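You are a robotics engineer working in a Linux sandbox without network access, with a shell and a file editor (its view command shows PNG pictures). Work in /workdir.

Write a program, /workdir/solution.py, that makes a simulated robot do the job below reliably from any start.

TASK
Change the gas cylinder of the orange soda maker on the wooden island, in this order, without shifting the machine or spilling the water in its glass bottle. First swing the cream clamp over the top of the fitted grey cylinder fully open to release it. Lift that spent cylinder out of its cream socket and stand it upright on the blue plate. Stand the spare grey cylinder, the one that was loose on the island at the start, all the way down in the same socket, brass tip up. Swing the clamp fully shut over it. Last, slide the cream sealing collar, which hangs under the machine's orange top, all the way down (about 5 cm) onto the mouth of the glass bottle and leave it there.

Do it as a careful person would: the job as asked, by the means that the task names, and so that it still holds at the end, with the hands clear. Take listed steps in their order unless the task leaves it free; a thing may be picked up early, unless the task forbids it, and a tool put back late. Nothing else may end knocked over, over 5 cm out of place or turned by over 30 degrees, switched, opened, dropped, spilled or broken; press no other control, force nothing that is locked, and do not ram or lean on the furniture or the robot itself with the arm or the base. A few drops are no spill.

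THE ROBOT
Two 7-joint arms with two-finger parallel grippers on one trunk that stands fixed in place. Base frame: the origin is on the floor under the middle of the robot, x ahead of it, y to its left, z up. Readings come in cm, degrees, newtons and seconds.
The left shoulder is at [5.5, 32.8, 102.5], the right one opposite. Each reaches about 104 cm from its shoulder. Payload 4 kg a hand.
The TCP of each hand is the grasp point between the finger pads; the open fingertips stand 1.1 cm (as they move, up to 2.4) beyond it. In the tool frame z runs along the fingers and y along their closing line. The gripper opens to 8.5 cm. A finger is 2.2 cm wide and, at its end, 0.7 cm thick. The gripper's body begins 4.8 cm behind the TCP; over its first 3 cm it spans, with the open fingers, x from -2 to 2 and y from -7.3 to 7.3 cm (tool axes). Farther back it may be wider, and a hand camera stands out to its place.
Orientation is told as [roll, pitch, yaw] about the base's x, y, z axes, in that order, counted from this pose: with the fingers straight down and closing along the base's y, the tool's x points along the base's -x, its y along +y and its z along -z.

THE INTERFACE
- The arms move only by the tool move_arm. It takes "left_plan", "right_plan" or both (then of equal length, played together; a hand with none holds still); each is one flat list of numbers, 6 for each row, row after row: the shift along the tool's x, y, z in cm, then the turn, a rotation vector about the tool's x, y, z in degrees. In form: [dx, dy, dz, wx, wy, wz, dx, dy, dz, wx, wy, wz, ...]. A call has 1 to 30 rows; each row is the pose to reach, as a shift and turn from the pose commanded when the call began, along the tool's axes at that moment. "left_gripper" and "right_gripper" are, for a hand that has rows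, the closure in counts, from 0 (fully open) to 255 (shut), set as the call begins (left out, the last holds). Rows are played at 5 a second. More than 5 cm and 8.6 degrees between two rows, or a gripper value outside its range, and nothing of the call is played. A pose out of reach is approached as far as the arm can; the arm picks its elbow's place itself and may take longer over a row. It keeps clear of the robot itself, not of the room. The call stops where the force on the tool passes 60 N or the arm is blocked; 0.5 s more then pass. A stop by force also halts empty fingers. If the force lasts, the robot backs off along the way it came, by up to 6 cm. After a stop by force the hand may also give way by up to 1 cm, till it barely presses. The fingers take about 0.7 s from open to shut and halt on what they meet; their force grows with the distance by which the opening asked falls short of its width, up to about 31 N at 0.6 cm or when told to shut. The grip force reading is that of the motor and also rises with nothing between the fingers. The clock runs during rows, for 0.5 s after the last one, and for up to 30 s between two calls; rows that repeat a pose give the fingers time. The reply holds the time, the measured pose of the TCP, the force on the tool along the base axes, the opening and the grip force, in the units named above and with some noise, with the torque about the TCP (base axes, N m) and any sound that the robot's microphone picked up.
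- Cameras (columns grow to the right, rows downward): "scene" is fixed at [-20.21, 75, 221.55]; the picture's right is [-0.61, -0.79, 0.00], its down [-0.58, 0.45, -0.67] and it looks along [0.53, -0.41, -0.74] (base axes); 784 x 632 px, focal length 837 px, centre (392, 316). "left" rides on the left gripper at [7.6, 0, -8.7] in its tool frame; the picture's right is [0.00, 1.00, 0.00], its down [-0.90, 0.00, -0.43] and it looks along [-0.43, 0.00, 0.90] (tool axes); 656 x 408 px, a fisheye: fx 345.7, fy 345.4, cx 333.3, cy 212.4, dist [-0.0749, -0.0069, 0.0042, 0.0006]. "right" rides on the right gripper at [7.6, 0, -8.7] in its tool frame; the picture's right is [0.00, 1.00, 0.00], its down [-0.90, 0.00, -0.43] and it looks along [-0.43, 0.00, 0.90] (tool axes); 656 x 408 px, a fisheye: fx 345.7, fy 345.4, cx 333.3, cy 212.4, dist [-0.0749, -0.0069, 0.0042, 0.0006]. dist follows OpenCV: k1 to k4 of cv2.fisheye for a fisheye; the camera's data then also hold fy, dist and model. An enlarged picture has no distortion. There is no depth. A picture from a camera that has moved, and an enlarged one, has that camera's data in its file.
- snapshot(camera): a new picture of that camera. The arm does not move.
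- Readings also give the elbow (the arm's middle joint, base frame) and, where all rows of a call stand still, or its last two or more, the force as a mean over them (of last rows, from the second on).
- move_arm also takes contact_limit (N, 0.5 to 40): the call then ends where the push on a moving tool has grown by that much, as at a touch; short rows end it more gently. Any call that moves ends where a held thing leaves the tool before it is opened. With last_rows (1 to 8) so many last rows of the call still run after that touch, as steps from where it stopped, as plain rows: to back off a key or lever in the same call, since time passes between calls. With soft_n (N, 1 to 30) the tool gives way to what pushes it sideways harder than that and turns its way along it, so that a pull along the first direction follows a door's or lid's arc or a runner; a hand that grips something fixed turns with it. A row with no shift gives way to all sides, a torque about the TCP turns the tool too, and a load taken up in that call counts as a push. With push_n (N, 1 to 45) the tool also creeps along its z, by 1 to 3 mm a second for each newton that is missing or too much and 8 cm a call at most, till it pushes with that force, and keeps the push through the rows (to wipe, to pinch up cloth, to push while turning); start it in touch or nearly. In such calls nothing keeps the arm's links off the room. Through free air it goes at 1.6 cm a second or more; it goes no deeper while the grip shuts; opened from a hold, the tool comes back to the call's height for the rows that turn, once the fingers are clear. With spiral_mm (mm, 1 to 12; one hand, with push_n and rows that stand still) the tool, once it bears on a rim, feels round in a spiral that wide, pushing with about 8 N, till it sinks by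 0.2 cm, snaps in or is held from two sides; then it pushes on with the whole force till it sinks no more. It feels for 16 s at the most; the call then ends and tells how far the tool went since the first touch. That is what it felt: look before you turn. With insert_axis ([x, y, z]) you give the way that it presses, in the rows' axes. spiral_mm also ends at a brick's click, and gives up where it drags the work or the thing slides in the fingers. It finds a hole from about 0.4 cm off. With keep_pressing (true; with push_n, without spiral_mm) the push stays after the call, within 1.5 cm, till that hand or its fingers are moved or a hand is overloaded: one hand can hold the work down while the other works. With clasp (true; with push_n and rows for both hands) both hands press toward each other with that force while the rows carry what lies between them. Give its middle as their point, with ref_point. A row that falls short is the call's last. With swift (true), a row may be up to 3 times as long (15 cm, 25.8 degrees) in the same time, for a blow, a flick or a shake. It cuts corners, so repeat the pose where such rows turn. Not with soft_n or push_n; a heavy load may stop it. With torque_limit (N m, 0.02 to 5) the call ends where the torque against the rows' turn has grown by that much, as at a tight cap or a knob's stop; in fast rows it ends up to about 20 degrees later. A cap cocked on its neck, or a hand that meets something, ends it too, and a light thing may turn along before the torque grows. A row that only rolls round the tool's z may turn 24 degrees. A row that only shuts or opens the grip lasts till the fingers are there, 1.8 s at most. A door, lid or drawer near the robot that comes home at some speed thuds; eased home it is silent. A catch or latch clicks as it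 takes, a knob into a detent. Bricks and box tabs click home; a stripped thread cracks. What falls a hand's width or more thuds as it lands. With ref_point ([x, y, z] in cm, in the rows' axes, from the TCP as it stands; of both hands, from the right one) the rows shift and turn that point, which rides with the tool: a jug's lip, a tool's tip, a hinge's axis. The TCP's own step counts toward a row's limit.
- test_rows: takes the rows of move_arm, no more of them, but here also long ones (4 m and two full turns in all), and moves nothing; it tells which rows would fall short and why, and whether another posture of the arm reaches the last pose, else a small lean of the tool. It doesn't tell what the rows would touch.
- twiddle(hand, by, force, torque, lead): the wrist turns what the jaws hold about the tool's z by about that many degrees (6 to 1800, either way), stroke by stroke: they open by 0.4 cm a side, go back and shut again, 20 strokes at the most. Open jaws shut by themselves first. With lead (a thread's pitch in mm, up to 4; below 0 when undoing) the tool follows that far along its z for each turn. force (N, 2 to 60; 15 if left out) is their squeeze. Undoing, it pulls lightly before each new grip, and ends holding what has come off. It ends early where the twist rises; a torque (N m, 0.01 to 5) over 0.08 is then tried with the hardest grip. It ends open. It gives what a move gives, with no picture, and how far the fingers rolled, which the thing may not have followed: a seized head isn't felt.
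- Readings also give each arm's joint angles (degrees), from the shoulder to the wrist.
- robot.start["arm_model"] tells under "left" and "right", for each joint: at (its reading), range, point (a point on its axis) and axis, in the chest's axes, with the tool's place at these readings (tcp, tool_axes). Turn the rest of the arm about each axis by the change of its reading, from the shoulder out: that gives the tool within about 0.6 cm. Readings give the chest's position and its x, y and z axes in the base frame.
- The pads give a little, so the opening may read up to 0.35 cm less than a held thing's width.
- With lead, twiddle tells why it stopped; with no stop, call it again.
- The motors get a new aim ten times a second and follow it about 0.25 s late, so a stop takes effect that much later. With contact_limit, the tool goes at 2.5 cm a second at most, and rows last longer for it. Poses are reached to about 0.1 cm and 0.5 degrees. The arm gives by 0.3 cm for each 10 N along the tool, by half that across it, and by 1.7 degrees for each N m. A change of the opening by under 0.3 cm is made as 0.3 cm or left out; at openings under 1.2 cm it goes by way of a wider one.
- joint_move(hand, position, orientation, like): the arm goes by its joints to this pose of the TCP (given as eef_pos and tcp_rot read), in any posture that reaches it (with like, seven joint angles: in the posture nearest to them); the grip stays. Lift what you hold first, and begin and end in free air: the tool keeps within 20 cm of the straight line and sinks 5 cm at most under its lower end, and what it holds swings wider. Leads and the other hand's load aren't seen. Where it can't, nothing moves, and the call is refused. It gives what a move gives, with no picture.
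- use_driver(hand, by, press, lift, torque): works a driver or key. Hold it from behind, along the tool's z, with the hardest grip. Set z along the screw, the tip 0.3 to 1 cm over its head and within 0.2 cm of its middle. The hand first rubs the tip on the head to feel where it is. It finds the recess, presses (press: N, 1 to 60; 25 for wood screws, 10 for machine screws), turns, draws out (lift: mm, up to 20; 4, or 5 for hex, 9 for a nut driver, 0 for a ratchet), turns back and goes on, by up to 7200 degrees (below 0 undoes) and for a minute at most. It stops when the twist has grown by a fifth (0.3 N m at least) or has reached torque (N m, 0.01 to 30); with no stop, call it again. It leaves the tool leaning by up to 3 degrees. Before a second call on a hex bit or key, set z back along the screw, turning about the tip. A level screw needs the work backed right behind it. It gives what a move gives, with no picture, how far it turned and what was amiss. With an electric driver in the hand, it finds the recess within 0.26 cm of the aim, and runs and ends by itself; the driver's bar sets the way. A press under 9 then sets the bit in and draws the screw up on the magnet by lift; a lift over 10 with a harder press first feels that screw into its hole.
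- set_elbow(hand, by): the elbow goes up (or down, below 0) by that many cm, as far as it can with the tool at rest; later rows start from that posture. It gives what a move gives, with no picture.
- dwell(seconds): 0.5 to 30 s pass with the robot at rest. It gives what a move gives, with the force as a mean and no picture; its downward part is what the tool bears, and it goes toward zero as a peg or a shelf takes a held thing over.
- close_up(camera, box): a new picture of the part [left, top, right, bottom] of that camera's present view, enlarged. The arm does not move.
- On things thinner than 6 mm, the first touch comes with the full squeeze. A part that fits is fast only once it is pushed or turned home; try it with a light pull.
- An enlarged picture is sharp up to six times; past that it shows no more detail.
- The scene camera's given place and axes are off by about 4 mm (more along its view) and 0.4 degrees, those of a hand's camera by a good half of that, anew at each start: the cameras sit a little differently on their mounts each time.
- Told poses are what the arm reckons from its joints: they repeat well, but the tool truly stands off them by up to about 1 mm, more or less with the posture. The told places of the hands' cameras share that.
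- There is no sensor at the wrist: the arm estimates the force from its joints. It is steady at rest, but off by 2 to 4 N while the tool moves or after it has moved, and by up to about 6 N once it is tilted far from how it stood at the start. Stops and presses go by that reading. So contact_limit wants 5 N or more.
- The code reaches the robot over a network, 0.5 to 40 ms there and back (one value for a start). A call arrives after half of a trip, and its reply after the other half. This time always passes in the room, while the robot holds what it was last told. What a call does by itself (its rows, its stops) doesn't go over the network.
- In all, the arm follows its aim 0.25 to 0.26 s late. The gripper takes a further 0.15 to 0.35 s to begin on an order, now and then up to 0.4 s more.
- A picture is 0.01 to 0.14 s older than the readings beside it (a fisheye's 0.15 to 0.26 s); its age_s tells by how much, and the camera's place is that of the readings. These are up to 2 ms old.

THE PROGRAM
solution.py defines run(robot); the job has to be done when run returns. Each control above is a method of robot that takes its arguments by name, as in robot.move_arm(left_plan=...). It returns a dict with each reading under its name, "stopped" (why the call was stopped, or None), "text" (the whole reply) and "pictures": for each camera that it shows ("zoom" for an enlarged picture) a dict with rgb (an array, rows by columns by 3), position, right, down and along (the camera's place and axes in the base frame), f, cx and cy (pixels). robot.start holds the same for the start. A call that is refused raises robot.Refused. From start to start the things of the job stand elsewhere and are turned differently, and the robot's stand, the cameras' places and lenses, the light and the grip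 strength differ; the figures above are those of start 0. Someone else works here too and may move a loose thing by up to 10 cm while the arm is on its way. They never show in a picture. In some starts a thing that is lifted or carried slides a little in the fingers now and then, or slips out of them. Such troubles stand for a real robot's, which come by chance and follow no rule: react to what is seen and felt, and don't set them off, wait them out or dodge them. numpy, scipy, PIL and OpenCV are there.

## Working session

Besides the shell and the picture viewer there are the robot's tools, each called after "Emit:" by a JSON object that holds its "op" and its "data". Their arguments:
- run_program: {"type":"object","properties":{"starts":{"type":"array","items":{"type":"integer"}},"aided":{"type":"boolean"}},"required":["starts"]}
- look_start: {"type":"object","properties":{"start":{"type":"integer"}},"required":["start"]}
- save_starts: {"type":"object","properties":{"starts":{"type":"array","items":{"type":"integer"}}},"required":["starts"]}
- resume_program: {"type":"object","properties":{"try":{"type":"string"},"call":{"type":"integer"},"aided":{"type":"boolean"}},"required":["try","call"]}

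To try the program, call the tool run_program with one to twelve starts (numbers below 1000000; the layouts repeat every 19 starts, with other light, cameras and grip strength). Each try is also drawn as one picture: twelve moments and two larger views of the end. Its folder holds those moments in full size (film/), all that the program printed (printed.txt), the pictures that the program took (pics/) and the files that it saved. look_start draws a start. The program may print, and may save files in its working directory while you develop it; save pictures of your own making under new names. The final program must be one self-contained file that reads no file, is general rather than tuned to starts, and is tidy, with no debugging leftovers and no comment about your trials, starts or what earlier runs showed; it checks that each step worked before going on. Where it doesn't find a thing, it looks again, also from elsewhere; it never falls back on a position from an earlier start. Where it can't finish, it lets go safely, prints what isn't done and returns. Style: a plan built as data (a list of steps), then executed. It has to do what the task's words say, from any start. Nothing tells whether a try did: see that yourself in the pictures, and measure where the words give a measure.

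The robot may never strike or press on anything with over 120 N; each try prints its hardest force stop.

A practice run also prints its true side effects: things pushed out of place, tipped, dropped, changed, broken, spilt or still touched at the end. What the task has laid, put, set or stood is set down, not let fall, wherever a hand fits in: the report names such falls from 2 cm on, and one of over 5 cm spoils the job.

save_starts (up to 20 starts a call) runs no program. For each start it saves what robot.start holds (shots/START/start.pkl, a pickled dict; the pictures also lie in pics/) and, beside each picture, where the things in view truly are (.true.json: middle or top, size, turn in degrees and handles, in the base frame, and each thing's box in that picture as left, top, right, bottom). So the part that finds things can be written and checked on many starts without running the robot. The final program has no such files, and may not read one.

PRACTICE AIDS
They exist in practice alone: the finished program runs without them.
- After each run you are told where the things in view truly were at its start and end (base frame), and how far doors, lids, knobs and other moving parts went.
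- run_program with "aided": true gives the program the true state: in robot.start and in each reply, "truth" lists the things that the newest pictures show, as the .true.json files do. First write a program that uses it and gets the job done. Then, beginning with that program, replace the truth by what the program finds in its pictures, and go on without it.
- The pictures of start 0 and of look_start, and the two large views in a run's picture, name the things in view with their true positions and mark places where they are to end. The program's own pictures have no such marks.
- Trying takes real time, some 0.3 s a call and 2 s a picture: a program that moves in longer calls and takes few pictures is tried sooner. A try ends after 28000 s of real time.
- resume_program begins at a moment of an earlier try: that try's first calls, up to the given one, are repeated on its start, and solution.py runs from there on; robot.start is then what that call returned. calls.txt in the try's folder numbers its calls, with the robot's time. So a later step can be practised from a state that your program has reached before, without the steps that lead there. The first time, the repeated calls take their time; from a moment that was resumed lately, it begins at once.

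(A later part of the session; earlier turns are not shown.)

Emit:
{"op": "run_program", "data": {"starts": [181,191,196,198,202,206], "aided": true}}

```text
start 181: the program ran to its end; ended at 700 s after 562 calls; force stops 0; side effects: soda cylinder tipped; picture: runs/031_start181/film.png
truly, at the start (base frame, cm): soda maker cylinder clamp middle [75.5, 15.2, 123.7], turned to -0.0 degrees (shut 0.0, open 100.0); soda gas cylinder middle [75.5, 15.5, 107.8], turned 0.0 degrees; side plate middle [34.9, 33.2, 92.1], turned 118.0 degrees; soda gas cylinder middle [74.1, -10.0, 106.0], turned 67.0 degrees; soda maker cylinder bay top [75.5, 15.5, 92.8], turned -180.0 degrees; soda maker sealing head middle [75.5, 28.7, 117.4], slid to 0.06 (shut 0.0, open 5.3); soda maker middle [75.5, 22.5, 107.7], turned -180.0 degrees; soda maker gas button middle [75.5, 26.7, 124.8], slid to -0.0 (shut 0.0, open 0.3); soda carafe middle [75.5, 27.7, 101.9], turned -135.0 degrees
truly, at the end (base frame, cm): soda maker cylinder clamp middle [75.5, 19.2, 128.7], turned to 100.0 degrees (shut 0.0, open 100.0); soda gas cylinder middle [55.4, 15.3, 94.0], turned 50.0 degrees; side plate middle [34.7, 33.1, 92.1], turned 120.0 degrees; soda gas cylinder middle [74.1, -10.0, 106.0], turned 67.0 degrees; soda maker cylinder bay top [75.5, 15.4, 92.8], turned 180.0 degrees; soda maker sealing head middle [75.5, 28.6, 117.4], slid to 0.04 (shut 0.0, open 5.3); soda maker gas button middle [75.5, 26.6, 124.8], slid to -0.0 (shut 0.0, open 0.3)
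truly, parts that move: soda maker cylinder clamp turns from 0 (shut) to 100 (open) degrees: -0 at the start, -0 to 100 on the way, 100 at the end; soda maker sealing head slides from 0 (shut) to 53 (open) mm: 0.6 at the start, 0.4 to 0.6 on the way, 0.4 at the end; soda maker gas button slides from 0 (shut) to 3 (open) mm: -0 at the start, -0 to -0 on the way, -0 at the end
SLIP PLAN {'spent': [('machine', 9.2, 1), ('plate', 9.3, -1)], 'spare': [('machine', 7.2, -1), ('machine', 6.9, -1)]}
Done: find the soda maker, the plate and the spare cylinder.
Done: swing the clamp open.
SLIP spent machine 9.4 [69.16  9.79 96.81]
Trying again to stand the spent cylinder on the plate: the spent cylinder slipped or touched something.
SLIP spent plate 8.3 [41.79 26.91 94.1 ]
Trying again to stand the spent cylinder on the plate: the spent cylinder slipped or touched something.
Trying again to stand the spent cylinder on the plate: the spent cylinder had to be sought from elsewhere and the spent cylinder stands elsewhere now.
Trying again to stand the spent cylinder on the plate: the spent cylinder had to be sought from elsewhere.
Trying again to stand the spent cylinder on the plate: the spent cylinder had to be sought from elsewhere.
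Trying again to stand the spent cylinder on the plate: the spent cylinder had to be sought from elsewhere.
Trying again to stand the spent cylinder on the plate: the spent cylinder had to be sought from elsewhere.
Trying again to stand the spent cylinder on the plate: the spent cylinder had to be sought from elsewhere.
Trying again to stand the spent cylinder on the plate: the spent cylinder had to be sought from elsewhere.
Trying again to stand the spent cylinder on the plate: the spent cylinder had to be sought from elsewhere.
Stopping: 10 attempts failed.
Not done: stand the spent cylinder on the plate; stand the spare cylinder in the socket; swing the clamp shut; slide the collar down onto the bottle; take the hands clear.
calls 562 t 700.2

start 191: the program ran to its end; ended at 610 s after 540 calls; force stops 0; side effects: soda cylinder tipped; soda cylinder was dropped, not set down; picture: runs/031_start191/film.png
truly, at the start (base frame, cm): soda maker cylinder clamp middle [71.4, 19.3, 123.7], turned to -0.0 degrees (shut 0.0, open 100.0); soda gas cylinder middle [71.4, 19.6, 107.8], turned 0.0 degrees; side plate middle [30.8, 49.7, 92.1], turned 75.0 degrees; soda gas cylinder middle [76.8, -8.6, 106.0], turned -50.0 degrees; soda maker cylinder bay top [71.4, 19.6, 92.8], turned -180.0 degrees; soda maker sealing head middle [71.4, 32.8, 117.4], slid to 0.06 (shut 0.0, open 5.3); soda maker middle [71.4, 26.6, 107.7], turned -180.0 degrees; soda maker gas button middle [71.4, 30.8, 124.8], slid to -0.0 (shut 0.0, open 0.3); soda carafe middle [71.4, 31.8, 101.9], turned -135.0 degrees
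truly, at the end (base frame, cm): soda maker cylinder clamp middle [71.4, 23.4, 128.7], turned to 100.0 degrees (shut 0.0, open 100.0); soda gas cylinder middle [52.3, 28.5, 94.0], turned 47.0 degrees; side plate middle [30.5, 49.8, 92.1], turned 76.0 degrees; soda gas cylinder middle [76.8, -8.6, 106.0], turned -50.0 degrees; soda maker cylinder bay top [71.4, 19.6, 92.8], turned -180.0 degrees; soda maker sealing head middle [71.4, 32.8, 117.4], slid to 0.05 (shut 0.0, open 5.3); soda maker gas button middle [71.4, 30.8, 124.8], slid to -0.0 (shut 0.0, open 0.3); soda maker middle [71.4, 26.6, 107.7], turned -180.0 degrees
truly, parts that move: soda maker cylinder clamp turns from 0 (shut) to 100 (open) degrees: -0 at the start, -0 to 100 on the way, 100 at the end; soda maker sealing head slides from 0 (shut) to 53 (open) mm: 0.6 at the start, 0.5 to 0.6 on the way, 0.5 at the end; soda maker gas button slides from 0 (shut) to 3 (open) mm: -0 at the start, -0 to -0 on the way, -0 at the end
SLIP PLAN {'spent': [('machine', 6.7, 1), ('plate', 11.5, -1)], 'spare': [('machine', 9.2, -1), ('machine', 6.8, -1)]}
Done: find the soda maker, the plate and the spare cylinder.
Done: swing the clamp open.
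SLIP spent machine 6.9 [66.09 16.13 96.67]
Trying again to stand the spent cylinder on the plate: the spent cylinder slipped or touched something.
SLIP spent plate 10.5 [39.1  41.92 94.12]
Trying again to stand the spent cylinder on the plate: the spent cylinder slipped or touched something.
Trying again to stand the spent cylinder on the plate: the spent cylinder had to be sought from elsewhere and the spent cylinder stands elsewhere now.
Trying again to stand the spent cylinder on the plate: the spent cylinder had to be sought from elsewhere.
Trying again to stand the spent cylinder on the plate: the spent cylinder had to be sought from elsewhere.
Stopping: the spent cylinder is nowhere to be seen.
Not done: stand the spent cylinder on the plate; stand the spare cylinder in the socket; swing the clamp shut; slide the collar down onto the bottle; take the hands clear.
calls 540 t 610.0

start 196: the program ran to its end; ended at 751 s after 617 calls; force stops 0; side effects: none; picture: runs/031_start196/film.png
truly, at the start (base frame, cm): soda maker cylinder clamp middle [52.0, -38.8, 123.7], turned to -0.0 degrees (shut 0.0, open 100.0); soda gas cylinder middle [52.2, -38.6, 107.8], turned -45.0 degrees; side plate middle [48.6, 2.1, 92.1], turned 166.0 degrees; soda gas cylinder middle [42.7, -66.2, 106.0], turned -162.0 degrees; soda maker cylinder bay top [52.2, -38.6, 92.8], turned 135.0 degrees; soda maker sealing head middle [61.5, -29.3, 117.4], slid to 0.06 (shut 0.0, open 5.3); soda maker middle [57.1, -33.7, 107.7], turned 135.0 degrees; soda maker gas button middle [60.1, -30.7, 124.8], slid to -0.0 (shut 0.0, open 0.3); soda carafe middle [60.8, -30.0, 101.9], turned 180.0 degrees
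truly, at the end (base frame, cm): soda maker cylinder clamp middle [51.8, -39.0, 123.7], turned to -0.0 degrees (shut 0.0, open 100.0); soda gas cylinder middle [48.6, 1.9, 106.5], turned -36.0 degrees; side plate middle [48.6, 2.1, 92.1], turned 166.0 degrees; soda gas cylinder middle [52.0, -38.9, 107.8], turned -151.0 degrees; soda maker cylinder bay top [52.0, -38.8, 92.8], turned 135.0 degrees; soda maker sealing head middle [61.3, -29.4, 112.1], slid to 5.3 (shut 0.0, open 5.3); soda maker gas button middle [59.9, -30.8, 124.8], slid to -0.0 (shut 0.0, open 0.3); soda maker middle [56.9, -33.8, 107.7], turned 135.0 degrees; soda carafe middle [60.6, -30.2, 101.9], turned -180.0 degrees
truly, parts that move: soda maker cylinder clamp turns from 0 (shut) to 100 (open) degrees: -0 at the start, -0 to 100 on the way, -0 at the end; soda maker sealing head slides from 0 (shut) to 53 (open) mm: 0.6 at the start, 0.4 to 53 on the way, 53 at the end; soda maker gas button slides from 0 (shut) to 3 (open) mm: -0 at the start, -0 to -0 on the way, -0 at the end
SLIP PLAN {'spent': [('machine', 7.2, 1), ('plate', 6.6, -1)], 'spare': [('machine', 10.1, -1), ('machine', 6.8, -1)]}
Done: find the soda maker, the plate and the spare cylinder.
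Done: swing the clamp open.
SLIP spent machine 7.6 [ 45.81 -36.5   96.81]
Trying again to stand the spent cylinder on the plate: the spent cylinder slipped or touched something.
SLIP spent plate 6.6 [49.68 -5.4  94.06]
Trying again to stand the spent cylinder on the plate: the spent cylinder slipped or touched something.
Done: stand the spent cylinder on the plate.
SLIP spare machine 9.8 [ 52.11 -49.22  94.75]
Trying again to stand the spare cylinder in the socket: the spare cylinder slipped or touched something.
SLIP spare machine 6.7 [ 52.41 -45.94  96.76]
Trying again to stand the spare cylinder in the socket: the spare cylinder slipped or touched something.
Done: stand the spare cylinder in the socket.
Done: swing the clamp shut.
Done: slide the collar down onto the bottle.
Done: take the hands clear.
calls 617 t 751.1

start 198: the program ran to its end; ended at 758 s after 596 calls; force stops 0; side effects: none; picture: runs/031_start198/film.png
truly, at the start (base frame, cm): soda maker cylinder clamp middle [64.2, -20.8, 123.7], turned to -0.0 degrees (shut 0.0, open 100.0); soda gas cylinder middle [64.4, -20.6, 107.8], turned -45.0 degrees; side plate middle [61.2, 10.8, 92.1], turned -5.0 degrees; soda gas cylinder middle [51.5, -45.3, 106.0], turned -52.0 degrees; soda maker cylinder bay top [64.4, -20.6, 92.8], turned 135.0 degrees; soda maker sealing head middle [73.7, -11.3, 117.4], slid to 0.06 (shut 0.0, open 5.3); soda maker middle [69.3, -15.7, 107.7], turned 135.0 degrees; soda maker gas button middle [72.3, -12.7, 124.8], slid to -0.0 (shut 0.0, open 0.3); soda carafe middle [73.0, -12.0, 101.9], turned 180.0 degrees
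truly, at the end (base frame, cm): soda maker cylinder clamp middle [64.1, -21.0, 123.7], turned to -0.0 degrees (shut 0.0, open 100.0); soda gas cylinder middle [61.3, 10.5, 106.5], turned -17.0 degrees; side plate middle [61.1, 10.9, 92.1], turned -4.0 degrees; soda gas cylinder middle [64.4, -20.9, 107.8], turned -58.0 degrees; soda maker cylinder bay top [64.3, -20.8, 92.8], turned 135.0 degrees; soda maker sealing head middle [73.6, -11.5, 112.1], slid to 5.3 (shut 0.0, open 5.3); soda maker gas button middle [72.2, -12.9, 124.8], slid to -0.0 (shut 0.0, open 0.3)
truly, parts that move: soda maker cylinder clamp turns from 0 (shut) to 100 (open) degrees: -0 at the start, -0 to 100 on the way, -0 at the end; soda maker sealing head slides from 0 (shut) to 53 (open) mm: 0.6 at the start, 0.4 to 53 on the way, 53 at the end; soda maker gas button slides from 0 (shut) to 3 (open) mm: -0 at the start, -0 to -0 on the way, -0 at the end; citrus press lever turns from 0 (shut) to 108 (open) degrees: -0 at the start, -0 to -0 on the way, -0 at the end
SLIP PLAN {'spent': [('machine', 8.6, 1), ('plate', 7.5, -1)], 'spare': [('machine', 8.3, -1), ('machine', 5.1, -1)]}
Done: find the soda maker, the plate and the spare cylinder.
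Done: swing the clamp open.
SLIP spent machine 9.1 [ 56.65 -17.29  96.81]
Trying again to stand the spent cylinder on the plate: the spent cylinder slipped or touched something.
SLIP spent plate 7.1 [56.55  3.92 94.16]
Trying again to stand the spent cylinder on the plate: the spent cylinder slipped or touched something.
Done: stand the spent cylinder on the plate.
SLIP spare machine 7.5 [ 59.3  -26.62  96.86]
Trying again to stand the spare cylinder in the socket: the spare cylinder slipped or touched something.
SLIP spare machine 4.2 [ 60.88 -24.37  96.82]
Trying again to stand the spare cylinder in the socket: the spare cylinder slipped or touched something.
Done: stand the spare cylinder in the socket.
Done: swing the clamp shut.
Done: slide the collar down onto the bottle.
Done: take the hands clear.
calls 596 t 757.8

start 202: the program ran to its end; ended at 582 s after 491 calls; force stops 0; side effects: none; picture: runs/031_start202/film.png
truly, at the start (base frame, cm): soda maker cylinder clamp middle [67.5, 12.5, 123.7], turned to -0.0 degrees (shut 0.0, open 100.0); soda gas cylinder middle [67.5, 12.8, 107.8], turned 0.0 degrees; side plate middle [42.2, 52.0, 92.1], turned 14.0 degrees; soda gas cylinder middle [74.1, -6.4, 106.0], turned 37.0 degrees; soda maker cylinder bay top [67.5, 12.8, 92.8], turned -180.0 degrees; soda maker sealing head middle [67.5, 26.0, 117.4], slid to 0.06 (shut 0.0, open 5.3); soda maker middle [67.5, 19.8, 107.7], turned -180.0 degrees; soda carafe middle [67.5, 25.0, 101.9], turned -135.0 degrees; soda maker gas button middle [67.5, 24.0, 124.8], slid to -0.0 (shut 0.0, open 0.3)
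truly, at the end (base frame, cm): soda maker cylinder clamp middle [67.5, 12.5, 123.7], turned to -0.0 degrees (shut 0.0, open 100.0); soda gas cylinder middle [42.5, 51.7, 106.5], turned 22.0 degrees; side plate middle [42.2, 52.0, 92.1], turned 14.0 degrees; soda gas cylinder middle [67.5, 12.9, 107.8], turned 44.0 degrees; soda maker cylinder bay top [67.5, 12.8, 92.8], turned -180.0 degrees; soda maker sealing head middle [67.4, 26.0, 112.1], slid to 5.3 (shut 0.0, open 5.3); soda maker gas button middle [67.4, 24.0, 124.8], slid to -0.0 (shut 0.0, open 0.3); soda maker middle [67.5, 19.8, 107.7], turned -180.0 degrees
truly, parts that move: soda maker cylinder clamp turns from 0 (shut) to 100 (open) degrees: -0 at the start, -0 to 100 on the way, -0 at the end; soda maker sealing head slides from 0 (shut) to 53 (open) mm: 0.6 at the start, 0.4 to 53 on the way, 53 at the end; soda maker gas button slides from 0 (shut) to 3 (open) mm: -0 at the start, -0 to -0 on the way, -0 at the end
SLIP PLAN {'spent': [('machine', 9.8, 1), ('plate', 3.5, -1)], 'spare': [('machine', 9.7, -1), ('machine', 2.0, -1)]}
Done: find the soda maker, the plate and the spare cylinder.
Done: swing the clamp open.
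SLIP spent machine 10.2 [57.71 12.7  96.5 ]
Trying again to stand the spent cylinder on the plate: the spent cylinder slipped or touched something.
SLIP spent plate 3.0 [42.42 47.42 94.16]
Trying again to stand the spent cylinder on the plate: the spent cylinder slipped or touched something.
Done: stand the spent cylinder on the plate.
SLIP spare machine 9.2 [68.06  2.18 94.95]
Trying again to stand the spare cylinder in the socket: the spare cylinder slipped or touched something.
SLIP spare machine 1.7 [67.62 10.39 96.77]
Trying again to stand the spare cylinder in the socket: the spare cylinder slipped or touched something.
Done: stand the spare cylinder in the socket.
Done: swing the clamp shut.
Done: slide the collar down onto the bottle.
Done: take the hands clear.
calls 491 t 582.0

start 206: the program ran to its end; ended at 758 s after 587 calls; force stops 0; side effects: none; picture: runs/031_start206/film.png
truly, at the start (base frame, cm): soda maker cylinder clamp middle [65.3, 10.3, 123.7], turned to -0.0 degrees (shut 0.0, open 100.0); soda gas cylinder middle [65.3, 10.6, 107.8], turned 0.0 degrees; side plate middle [35.9, 42.3, 92.1], turned 4.0 degrees; soda gas cylinder middle [80.0, -9.6, 106.0], turned 13.0 degrees; soda maker cylinder bay top [65.3, 10.6, 92.8], turned -180.0 degrees; soda maker sealing head middle [65.3, 23.8, 117.4], slid to 0.06 (shut 0.0, open 5.3); soda maker middle [65.3, 17.6, 107.7], turned -180.0 degrees; soda carafe middle [65.3, 22.8, 101.9], turned -135.0 degrees; soda maker gas button middle [65.3, 21.8, 124.8], slid to -0.0 (shut 0.0, open 0.3)
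truly, at the end (base frame, cm): soda maker cylinder clamp middle [65.3, 10.2, 123.7], turned to -0.0 degrees (shut 0.0, open 100.0); soda gas cylinder middle [35.8, 42.5, 106.5], turned -35.0 degrees; side plate middle [35.9, 42.3, 92.1], turned 4.0 degrees; soda gas cylinder middle [65.4, 10.5, 107.8], turned 36.0 degrees; soda maker cylinder bay top [65.3, 10.5, 92.8], turned 180.0 degrees; soda maker sealing head middle [65.3, 23.6, 112.1], slid to 5.3 (shut 0.0, open 5.3); soda maker gas button middle [65.3, 21.7, 124.8], slid to -0.0 (shut 0.0, open 0.3); soda maker middle [65.3, 17.4, 107.7], turned 180.0 degrees
truly, parts that move: soda maker cylinder clamp turns from 0 (shut) to 100 (open) degrees: -0 at the start, -0 to 100 on the way, -0 at the end; soda maker sealing head slides from 0 (shut) to 53 (open) mm: 0.6 at the start, 0.4 to 53 on the way, 53 at the end; soda maker gas button slides from 0 (shut) to 3 (open) mm: -0 at the start, -0 to -0 on the way, -0 at the end
SLIP PLAN {'spent': [('machine', 7.3, 1), ('plate', 9.3, -1)], 'spare': [('machine', 7.3, -1), ('machine', 4.4, -1)]}
Done: find the soda maker, the plate and the spare cylinder.
Done: swing the clamp open.
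SLIP spent machine 7.5 [58.7   8.47 96.83]
Trying again to stand the spent cylinder on the plate: the spent cylinder slipped or touched something.
SLIP spent plate 9.2 [42.99 35.06 94.22]
Trying again to stand the spent cylinder on the plate: the spent cylinder slipped or touched something.
Done: stand the spent cylinder on the plate.
SLIP spare machine 6.9 [68.27  3.03 96.81]
Trying again to stand the spare cylinder in the socket: the spare cylinder slipped or touched something.
SLIP spare machine 3.8 [65.21  5.92 96.85]
Trying again to stand the spare cylinder in the socket: the spare cylinder slipped or touched something.
Done: stand the spare cylinder in the socket.
Done: swing the clamp shut.
Done: slide the collar down onto the bottle.
Done: take the hands clear.
calls 587 t 757.6
```

```bash
cd /workdir; for s in 181 191; do f=runs/031_start$s/log.txt; n=$(grep -n "SLIP spent plate" $f | cut -d: -f1); echo "== $s"; sed -n "$((n-1)),$((n+45))p" $f | grep -v "snap scene\|find machine\|find spare\|joint_move\|dwell\|route" | sed -E 's/ q \[[^]]*\]//; s/clamp [0-9.]+ //; s/ bay.*//' | cut -c1-215 | head -19; done
```

```text
== 181
[196  259.2] move_arm l 8 {'contact_limit': 7.0} [41.78, 26.93, 113.26] [30.5, 90.0, 144.8] F [2.4, 0.3, -13.6] gap 5.92 
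[196  259.2] PRINT SLIP spent plate 8.3 [41.79 26.91 94.1 ]
[197  260.3] move_arm l 14 {'contact_limit': 7.0, 'left_gripper': 66} [41.38, 27.37, 113.27] [-94.8, 90.0, 19.7] F [1.7, 0.3, -3.5] gap 6.37 ["stopped in row 3 (left hand): the force on the tool changed by as much a
[198  262.8] move_arm l 6 {'left_gripper': 255} [41.36, 27.38, 113.29] [-130.1, 90.0, -15.7] F [1.6, -0.1, -2.9] gap 0.0 
[200  263.8]   snap left cyl[55.4, 15.3, 94.0]/90 plate[34.7, 33.1, 92.1] cyl[74.1, -10.0, 106.0]/0
[200  263.8]     check hold (22.29 0.00 0.02 0.00) last (26.12 0.00 0.08 0.06) 0/0 ref (19.12 0.00 0.08 0.06) foot [41.37 27.37 91.  ] unloaded -2.3 1.1s
[201  263.8]     seek Plate None 0.0s
[201  263.8]     find plate None 0.0s
[201  263.8] PRINT Trying again to stand the spent cylinder on the plate: the spent cylinder slipped or touched something.
[203  266.1]   snap left cyl[55.4, 15.3, 94.0]/90 plate[34.7, 33.1, 92.1] cyl[74.1, -10.0, 106.0]/0
[203  266.1]     check hold (22.29 0.00 0.02 0.00) last (26.25 0.00 0.08 0.06) 0/0 ref (22.25 0.00 0.08 0.06) foot [41.37 27.37 91.  ] unloaded -2.3 0.6s
[204  269.7] move_arm l 8 {'left_gripper': 0} [41.36, 27.39, 113.29] [-130.0, 90.0, -15.5] F [1.6, -0.1, -2.8] gap 8.51 
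[205  272.4] move_arm l 11  [37.27, 36.5, 113.31] [-164.3, 90.0, -49.9] F [2.8, -0.3, -2.4] gap 8.51 
[207  273.4]   snap left cyl[55.4, 15.3, 94.0]/90 plate[34.7, 33.1, 92.1] cyl[74.1, -10.0, 106.0]/0
[208  273.4]     seek Cylinder None 0.1s
[208  273.4]     find spent None 0.2s
[210  274.7]   snap right cyl[55.4, 15.3, 94.0]/90 plate[34.7, 33.1, 92.1] cyl[74.1, -10.0, 106.0]/0
[210  274.7]     seek Cylinder None 0.0s
[210  274.7]     find spent None 0.0s
== 191
[205  270.1] move_arm l 8 {'contact_limit': 7.0} [39.05, 42.02, 113.05] [29.2, 89.8, 160.8] F [-0.7, 0.5, -11.6] gap 5.95 
[205  270.1] PRINT SLIP spent plate 10.5 [39.1  41.92 94.12]
[206  271.2] move_arm l 14 {'contact_limit': 7.0, 'left_gripper': 66} [38.69, 42.18, 113.01] [35.6, 89.9, 167.7] F [-0.6, 0.6, 1.3] gap 6.32 ["stopped in row 2 (left hand): the force on the tool changed by as much a
[207  273.9] move_arm l 6 {'left_gripper': 255} [38.7, 42.19, 113.02] [44.1, 89.9, 176.1] F [-0.5, 0.6, 1.4] gap 0.0 
[209  275.0]   snap left cyl[52.3, 28.5, 94.0]/90 plate[30.5, 49.8, 92.1] cyl[76.8, -8.6, 106.0]/0
[209  275.0]     check hold (22.02 0.29 0.07 0.00) last (26.66 0.29 0.01 -0.05) 0/0 ref (18.82 0.29 0.05 -0.05) foot [38.78 42.06 91.  ] unloaded 0.1 1.1s
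[210  275.0]     find plate (30.36 50.05 91.00) 29/0 d95 0.0s
[210  275.0] PRINT Trying again to stand the spent cylinder on the plate: the spent cylinder slipped or touched something.
[212  277.4]   snap left cyl[52.3, 28.5, 94.0]/90 plate[30.5, 49.8, 92.1] cyl[76.8, -8.6, 106.0]/0
[212  277.4]     check hold (22.02 0.29 0.07 0.00) last (26.67 0.29 -0.00 -0.06) 0/0 ref (21.92 0.29 0.05 -0.05) foot [38.78 42.06 91.  ] unloaded 0.1 0.8s
[213  281.1] move_arm l 8 {'left_gripper': 0} [38.7, 42.19, 113.02] [44.2, 89.9, 176.3] F [-0.6, 0.5, 1.4] gap 8.47 
[214  283.9] move_arm l 11  [31.96, 49.65, 113.11] [39.8, 89.8, 171.9] F [-0.4, 0.5, 3.0] gap 8.47 
[216  284.9]   snap left cyl[52.3, 28.5, 94.0]/90 plate[30.5, 49.8, 92.1] cyl[76.8, -8.6, 106.0]/0
[217  284.9]     seek Cylinder None 0.1s
[217  284.9]     find spent None 0.2s
[219  286.4]   snap right cyl[52.3, 28.5, 94.0]/90 plate[30.5, 49.8, 92.1] cyl[76.8, -8.6, 106.0]/0
[219  286.4]     seek Cylinder None 0.0s
[219  286.4]     find spent None 0.0s
[230  303.2]   snap left cyl[52.3, 28.5, 94.0]/90 plate[30.5, 49.8, 92.1] cyl[76.8, -8.6, 106.0]/0
```

```bash
cd /workdir; for s in 196 198 206; do f=runs/031_start$s/log.txt; n=$(grep -n "SLIP spent plate" $f | cut -d: -f1); echo "== $s"; sed -n "$((n)),$((n+12))p" $f | grep "move_arm\|check" | sed -E 's/ q \[[^]]*\]//' | cut -c1-175 | head -3; done
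```

```text
== 196
[217  265.4] move_arm l 7 {'contact_limit': 7.0, 'left_gripper': 66} [49.54, -5.14, 113.18] [-142.4, 89.7, -46.3] F [1.5, 2.6, -1.2] gap 6.28 ["stopped in row 2 (left hand): t
[218  267.5] move_arm l 6 {'left_gripper': 255} [49.5, -5.1, 113.06] [-141.4, 89.7, -45.4] F [3.8, 2.6, -2.1] gap 5.96 
[220  268.5]     check hold (21.06 7.94 -1.58 0.00) last (20.82 7.94 -1.62 0.13) 87/6 ref (18.85 -0.13 -0.10 0.18) foot [49.71 -6.5  92.21] unloaded -3.1 1.2s
== 198
[191  257.2] move_arm l 20 {'contact_limit': 7.0, 'left_gripper': 66} [56.69, 4.27, 113.38] [-148.6, 89.8, -34.5] F [-1.2, 0.0, -0.9] gap 6.31 ["stopped in row 3 (left hand): 
[192  260.1] move_arm l 6 {'left_gripper': 255} [56.73, 4.33, 113.19] [135.3, 89.7, -110.7] F [-1.2, -2.1, 1.5] gap 6.12 
[194  261.1]     check hold (22.19 0.00 0.07 0.00) last (21.64 -1.75 -1.83 -0.33) 57/51 ref (19.12 0.00 0.11 -0.20) foot [56.73  4.2  91.  ] unloaded -1.8 1.2s
== 206
[184  252.2] move_arm r 14 {'contact_limit': 7.0, 'right_gripper': 66} [42.78, 35.33, 113.5] [156.5, 89.6, 30.6] F [1.2, 0.5, -1.4] gap 6.31 ["stopped in row 3 (right hand): t
[185  255.3] move_arm r 6 {'right_gripper': 255} [42.9, 35.28, 113.36] [117.9, 89.7, -8.1] F [0.4, 1.1, 1.5] gap 6.12 
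[187  256.3]     check hold (22.36 -0.00 -0.00 0.00) last (21.37 5.43 -1.59 -0.36) 49/54 ref (18.83 -0.00 0.13 -0.15) foot [43.01 35.26 91.  ] unloaded -2.1 1.3s
```

```bash
cd /workdir && cat dev/build.sh && wc -l src/* && cat src/a_head.py src/b_things.py
```

```text
cd /workdir/src; cat [a-z]_*.py > /workdir/solution.py
[ "$1" = d ] && cat ../dev/debug.py >> /workdir/solution.py
cd /workdir; python3 -m pyflakes solution.py 2>/dev/null; python3 -c "import ast;ast.parse(open('/workdir/solution.py').read())"; wc -l solution.py
   81 src/a_head.py
  164 src/b_things.py
  209 src/c_vision.py
   91 src/d_find.py
  187 src/e_arm.py
  126 src/f_hand.py
  201 src/g_plan.py
  170 src/h_world.py
  259 src/i_carry.py
  188 src/j_steps.py
 1676 total
"""Change the gas cylinder of the soda maker.

The things are found by fitting their outlines to the camera pictures. Every motion is
rehearsed on a model of the arm and of the things before it is made, and every step of PLAN
is checked by sight or touch before the next one begins. Lengths are in cm, angles in
degrees, forces in N. Heights of parts are counted from the island's top.
"""
import itertools
import warnings
from contextlib import suppress
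from dataclasses import dataclass, replace
from typing import Callable

import cv2
import numpy as np
from scipy import ndimage
from scipy.sparse import csr_matrix
from scipy.sparse.csgraph import dijkstra
from scipy.spatial import ConvexHull
from scipy.spatial.transform import Rotation

UP = np.array([0.0, 0.0, 1.0])
WORKTOP = 91.0              # height of the island's top
WORK_AREA = ((5.0, 115.0), (-95.0, 95.0))

# Gas cylinder: (height, radius) along its outline.
BODY_PROFILE = [(0.0, 2.75), (0.3, 3.0), (23.4, 3.0), (25.0, 2.79), (25.5, 2.67), (26.9, 1.8), (27.5, 1.1)]
TIP_PROFILE = [(27.5, 1.0), (29.7, 1.0), (29.9, 0.8)]
CYLINDER_RADIUS, CYLINDER_WEIGHT = 3.0, 12.0
GRIP_HEIGHT, HIGHEST_GRIP = 19.0, 22.0

PLATE_RADIUS, PLATE_RIM, PLATE_FLOOR = 10.5, 2.1, 0.5

# Machine frame: origin under the socket's middle, x toward the bottle, z up.
SOCKET_FLOOR, SOCKET_RIM, SOCKET_RADIUS = 1.8, 4.8, 3.85
SOCKET_LIP = 5.0            # where a cylinder that misses the socket comes to rest
HINGE = np.array([3.8, 0.0, 33.5])
CLAMP_THICKNESS, CLAMP_OPEN = 1.5, 100.0
COLLAR_TRAVEL = 5.3
HANDLE_TOP = np.array([19.0, 0.0, 27.2])


class Trouble(Exception):
    """A step cannot be finished."""


class Changed(Exception):
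    """Things are not as the running step assumed, so it has to begin anew."""


# ---------------------------------------------------------------- geometry

def unit(vector):
    return vector / np.maximum(np.linalg.norm(vector, axis=-1, keepdims=True), 1e-9)


def wrap(angle):
    return (angle + 180.0) % 360.0 - 180.0


def turn(axis, angle):
    """Rotation matrices about one axis, for an array of angles."""
    x, y, z = axis
    cross = np.array([[0.0, -z, y], [z, 0.0, -x], [-y, x, 0.0]])
    angle = np.radians(angle)[..., None, None]
    return np.eye(3) + np.sin(angle) * cross + (1.0 - np.cos(angle)) * (cross @ cross)


def aim(yaw, pitch=0.0, roll=0.0):
    """Tool axes with the fingers heading along yaw, dipped by pitch, the camera on top."""
    level = np.array([[0.0, 0.0, 1.0], [0.0, -1.0, 0.0], [1.0, 0.0, 0.0]])
    return turn(UP, yaw) @ turn((0, 1, 0), pitch) @ level @ turn(UP, roll)


def heading(yaw):
    return turn(UP, yaw)[..., 0]


def rotation_between(first, second):
    """Rotation vector in degrees, in the first frame's axes, that leads to the second."""
    return Rotation.from_matrix(first.T @ second).as_rotvec(degrees=True)


# ---------------------------------------------------------------- models of the things

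class Solid:
    """A convex part, known by its corner points."""

    def __init__(self, points):
        hull = ConvexHull(points)
        self.points = points[hull.vertices]
        self.faces = np.unique(hull.equations.round(4), axis=0)

    @classmethod
    def turned(cls, profile, x=0.0, y=0.0, sides=36):
        around = heading(np.arange(sides) * 360.0 / sides)
        return cls(np.vstack([around * radius + [x, y, height] for height, radius in profile]))

    @classmethod
    def block(cls, low, high, rounding):
        ball = unit(np.array([p for p in itertools.product((-1, -0.4, 0, 0.4, 1), repeat=3)
                              if max(np.abs(p)) == 1]))
        corners = itertools.product(*zip(np.add(low, rounding), np.subtract(high, rounding)))
        return cls(np.vstack([corner + rounding * ball for corner in np.array(list(corners))]))

    def outline(self, eye, spacing):
        """Points along the silhouette seen from eye, and the silhouette's direction there."""
        rays = unit(self.points - eye)
        ahead = unit(rays.mean(axis=0))
        right = unit(np.cross(ahead, [0.01, 0.02, 1.0]))
        flat = rays @ np.array([right, np.cross(ahead, right)]).T / np.maximum(rays @ ahead, 0.05)[:, None]
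        loop = self.points[cv2.convexHull(flat.astype(np.float32) * 1000, returnPoints=False)[:, 0]]
        loop = np.vstack([loop, loop[:1]])
        sides = np.diff(loop, axis=0)
        run = np.r_[0.0, np.cumsum(np.linalg.norm(sides, axis=1))]
        at = np.arange(spacing / 2, run[-1], spacing)
        side = np.searchsorted(run, at) - 1
        along = unit(sides[side])
        return loop[side] + along * (at - run[side])[:, None], along

    def hides(self, eye, points):
        """Whether the part lies between eye and each point."""
        height = self.faces[:, :3] @ eye + self.faces[:, 3]
        slope = (points - eye) @ self.faces[:, :3].T
        share = -height / np.where(np.abs(slope) < 1e-9, 1e-9, slope)
        enter = np.where(slope < 0, share, 0.0).max(axis=1)
        leave = np.where(slope >= 0, share, 1.0).min(axis=1)
        return (enter < leave) & (enter < 1.0 - 0.1 / np.linalg.norm(points - eye, axis=1))


BODY, TIP = Solid.turned(BODY_PROFILE), Solid.turned(TIP_PROFILE, sides=24)
DISH = Solid.turned([(1.8, PLATE_RADIUS), (PLATE_RIM, PLATE_RADIUS)], sides=60)
FRAME = [Solid.block((4.2, -6.85, 29.7), (16.2, 6.85, 33.5), 0.95),
         Solid.block((-4.7, -6.95, 0.0), (18.8, 6.95, SOCKET_FLOOR), 0.75),
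         Solid.turned([(SOCKET_FLOOR, SOCKET_RADIUS), (SOCKET_RIM, SOCKET_RADIUS)]),
         Solid.turned([(SOCKET_FLOOR, 0.7), (29.7, 0.7)], 5.3, 6.0, 12),
         Solid.turned([(SOCKET_FLOOR, 0.7), (29.7, 0.7)], 5.3, -6.0, 12),
         Solid.turned([(33.5, 1.95), (34.1, 1.95)], 11.2, 0.0, 24)]
CLAMP = Solid.block((-8.0, -2.2, -CLAMP_THICKNESS), (-0.2, 2.2, 0.0), 0.25)
COLLAR = [Solid.turned([(25.55, 3.2), (27.2, 3.2)], 12.2),
          Solid(Solid.turned([(15.4, 0.75), (20.75, 0.75)], 26.45, 0.0, 12).points[:, ::-1])]


def prism(centre, bottom, top, radius=0.0, half=(0.0, 0.0), yaw=0.0):
    """An upright obstacle: a rectangle, grown by radius, between two heights."""
    return [centre[0], centre[1], np.cos(np.radians(yaw)), np.sin(np.radians(yaw)), *half, radius, bottom, top]


@dataclass(frozen=True)
class Thing:
    """Every kind has parts to be seen, obstacles to be avoided, and the hits and doubt of a fit."""
    x: float = 0.0
    y: float = 0.0
    z: float = WORKTOP

    @property
    def place(self):
        return np.array([self.x, self.y, self.z])

    def at(self, place):
        return replace(self, x=place[0], y=place[1], z=place[2])

    def distance(self, place):
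        return np.hypot(self.x - place[0], self.y - place[1])


@dataclass(frozen=True)
class Cylinder(Thing):
    """Its place is the middle of its foot; it leans toward x and y by the given angles."""
    lean_x: float = 0.0
    lean_y: float = 0.0

    LEAST_HITS = 28
    DOUBT = {"x": 1.0, "y": 1.0, "z": 0.25}

    @property
    def axes(self):
        return Rotation.from_rotvec([-self.lean_y, self.lean_x, 0.0], degrees=True).as_matrix()

    @property
    def lean(self):
        return np.hypot(self.lean_x, self.lean_y)

    def parts(self):
        axes = self.axes
        return [(BODY, axes, self.place), (TIP, axes, self.place)]

    def obstacles(self, without=()):
        return [prism(self.place, self.z, self.z + height, radius)
                for height, radius in ((25.3, CYLINDER_RADIUS), (27.0, 2.2), (30.0, 1.1))]


@dataclass(frozen=True)
class Plate(Thing):
    LEAST_HITS = 25
    DOUBT = {"x": 1.0, "y": 1.0}

    def parts(self):
        return [(DISH, np.eye(3), self.place)]

    def obstacles(self, without=()):
        return [prism(self.place, self.z, self.z + PLATE_RIM, PLATE_RADIUS)]


@dataclass(frozen=True)
class Machine(Thing):
    yaw: float = 0.0
    clamp: float = 0.0
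    collar: float = 0.0

    LEAST_HITS = 80
    DOUBT = {"x": 0.8, "y": 0.8, "z": 0.25, "yaw": 1.5}

    @property
    def axes(self):
        return turn(UP, self.yaw)

    def point(self, local):
        return self.place + np.asarray(local) @ self.axes.T

    @property
    def fitted(self):
        return Cylinder(self.x, self.y, self.z + SOCKET_FLOOR)

    def parts(self):
        axes = self.axes
        return ([(solid, axes, self.place) for solid in FRAME]
                + [(CLAMP, axes @ turn((0, 1, 0), self.clamp), self.point(HINGE))]
                + [(solid, axes, self.place - self.collar * UP) for solid in COLLAR])

    def obstacles(self, without=()):
        def shape(x, y, bottom, top, radius=0.0, half=(0.0, 0.0)):
            return prism(self.point((x, y, 0.0)), self.z + bottom, self.z + top, radius, half, self.yaw)

        swept = CLAMP.points @ turn((0, 1, 0), self.clamp).T + HINGE
        low, high = swept.min(axis=0), swept.max(axis=0)
        shapes = {
            "frame": [shape(6.9, 0, 0, SOCKET_FLOOR, half=(11.75, 7.0)),
                      shape(0, 0, 0, SOCKET_RIM, SOCKET_RADIUS),
                      shape(5.3, 6, 0, 30.0, 0.7), shape(5.3, -6, 0, 30.0, 0.7),
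                      shape(10.2, 0, 29.7, 33.5, 0.95, (5.05, 5.9)), shape(11.2, 0, 33.0, 34.5, 2.0),
                      shape(12.2, 0, 0, 16.0, 4.4), shape(12.2, 0, 0, 30.0, 3.5)],
            "clamp": [shape((low[0] + high[0]) / 2, 0, low[2], high[2], half=((high[0] - low[0]) / 2, 2.25))],
            "handle": [shape(18.0, 0, 25.5 - self.collar, 27.1 - self.collar, half=(3.0, 0.8))]}
        return [item for name, items in shapes.items() if name not in without for item in items]
```

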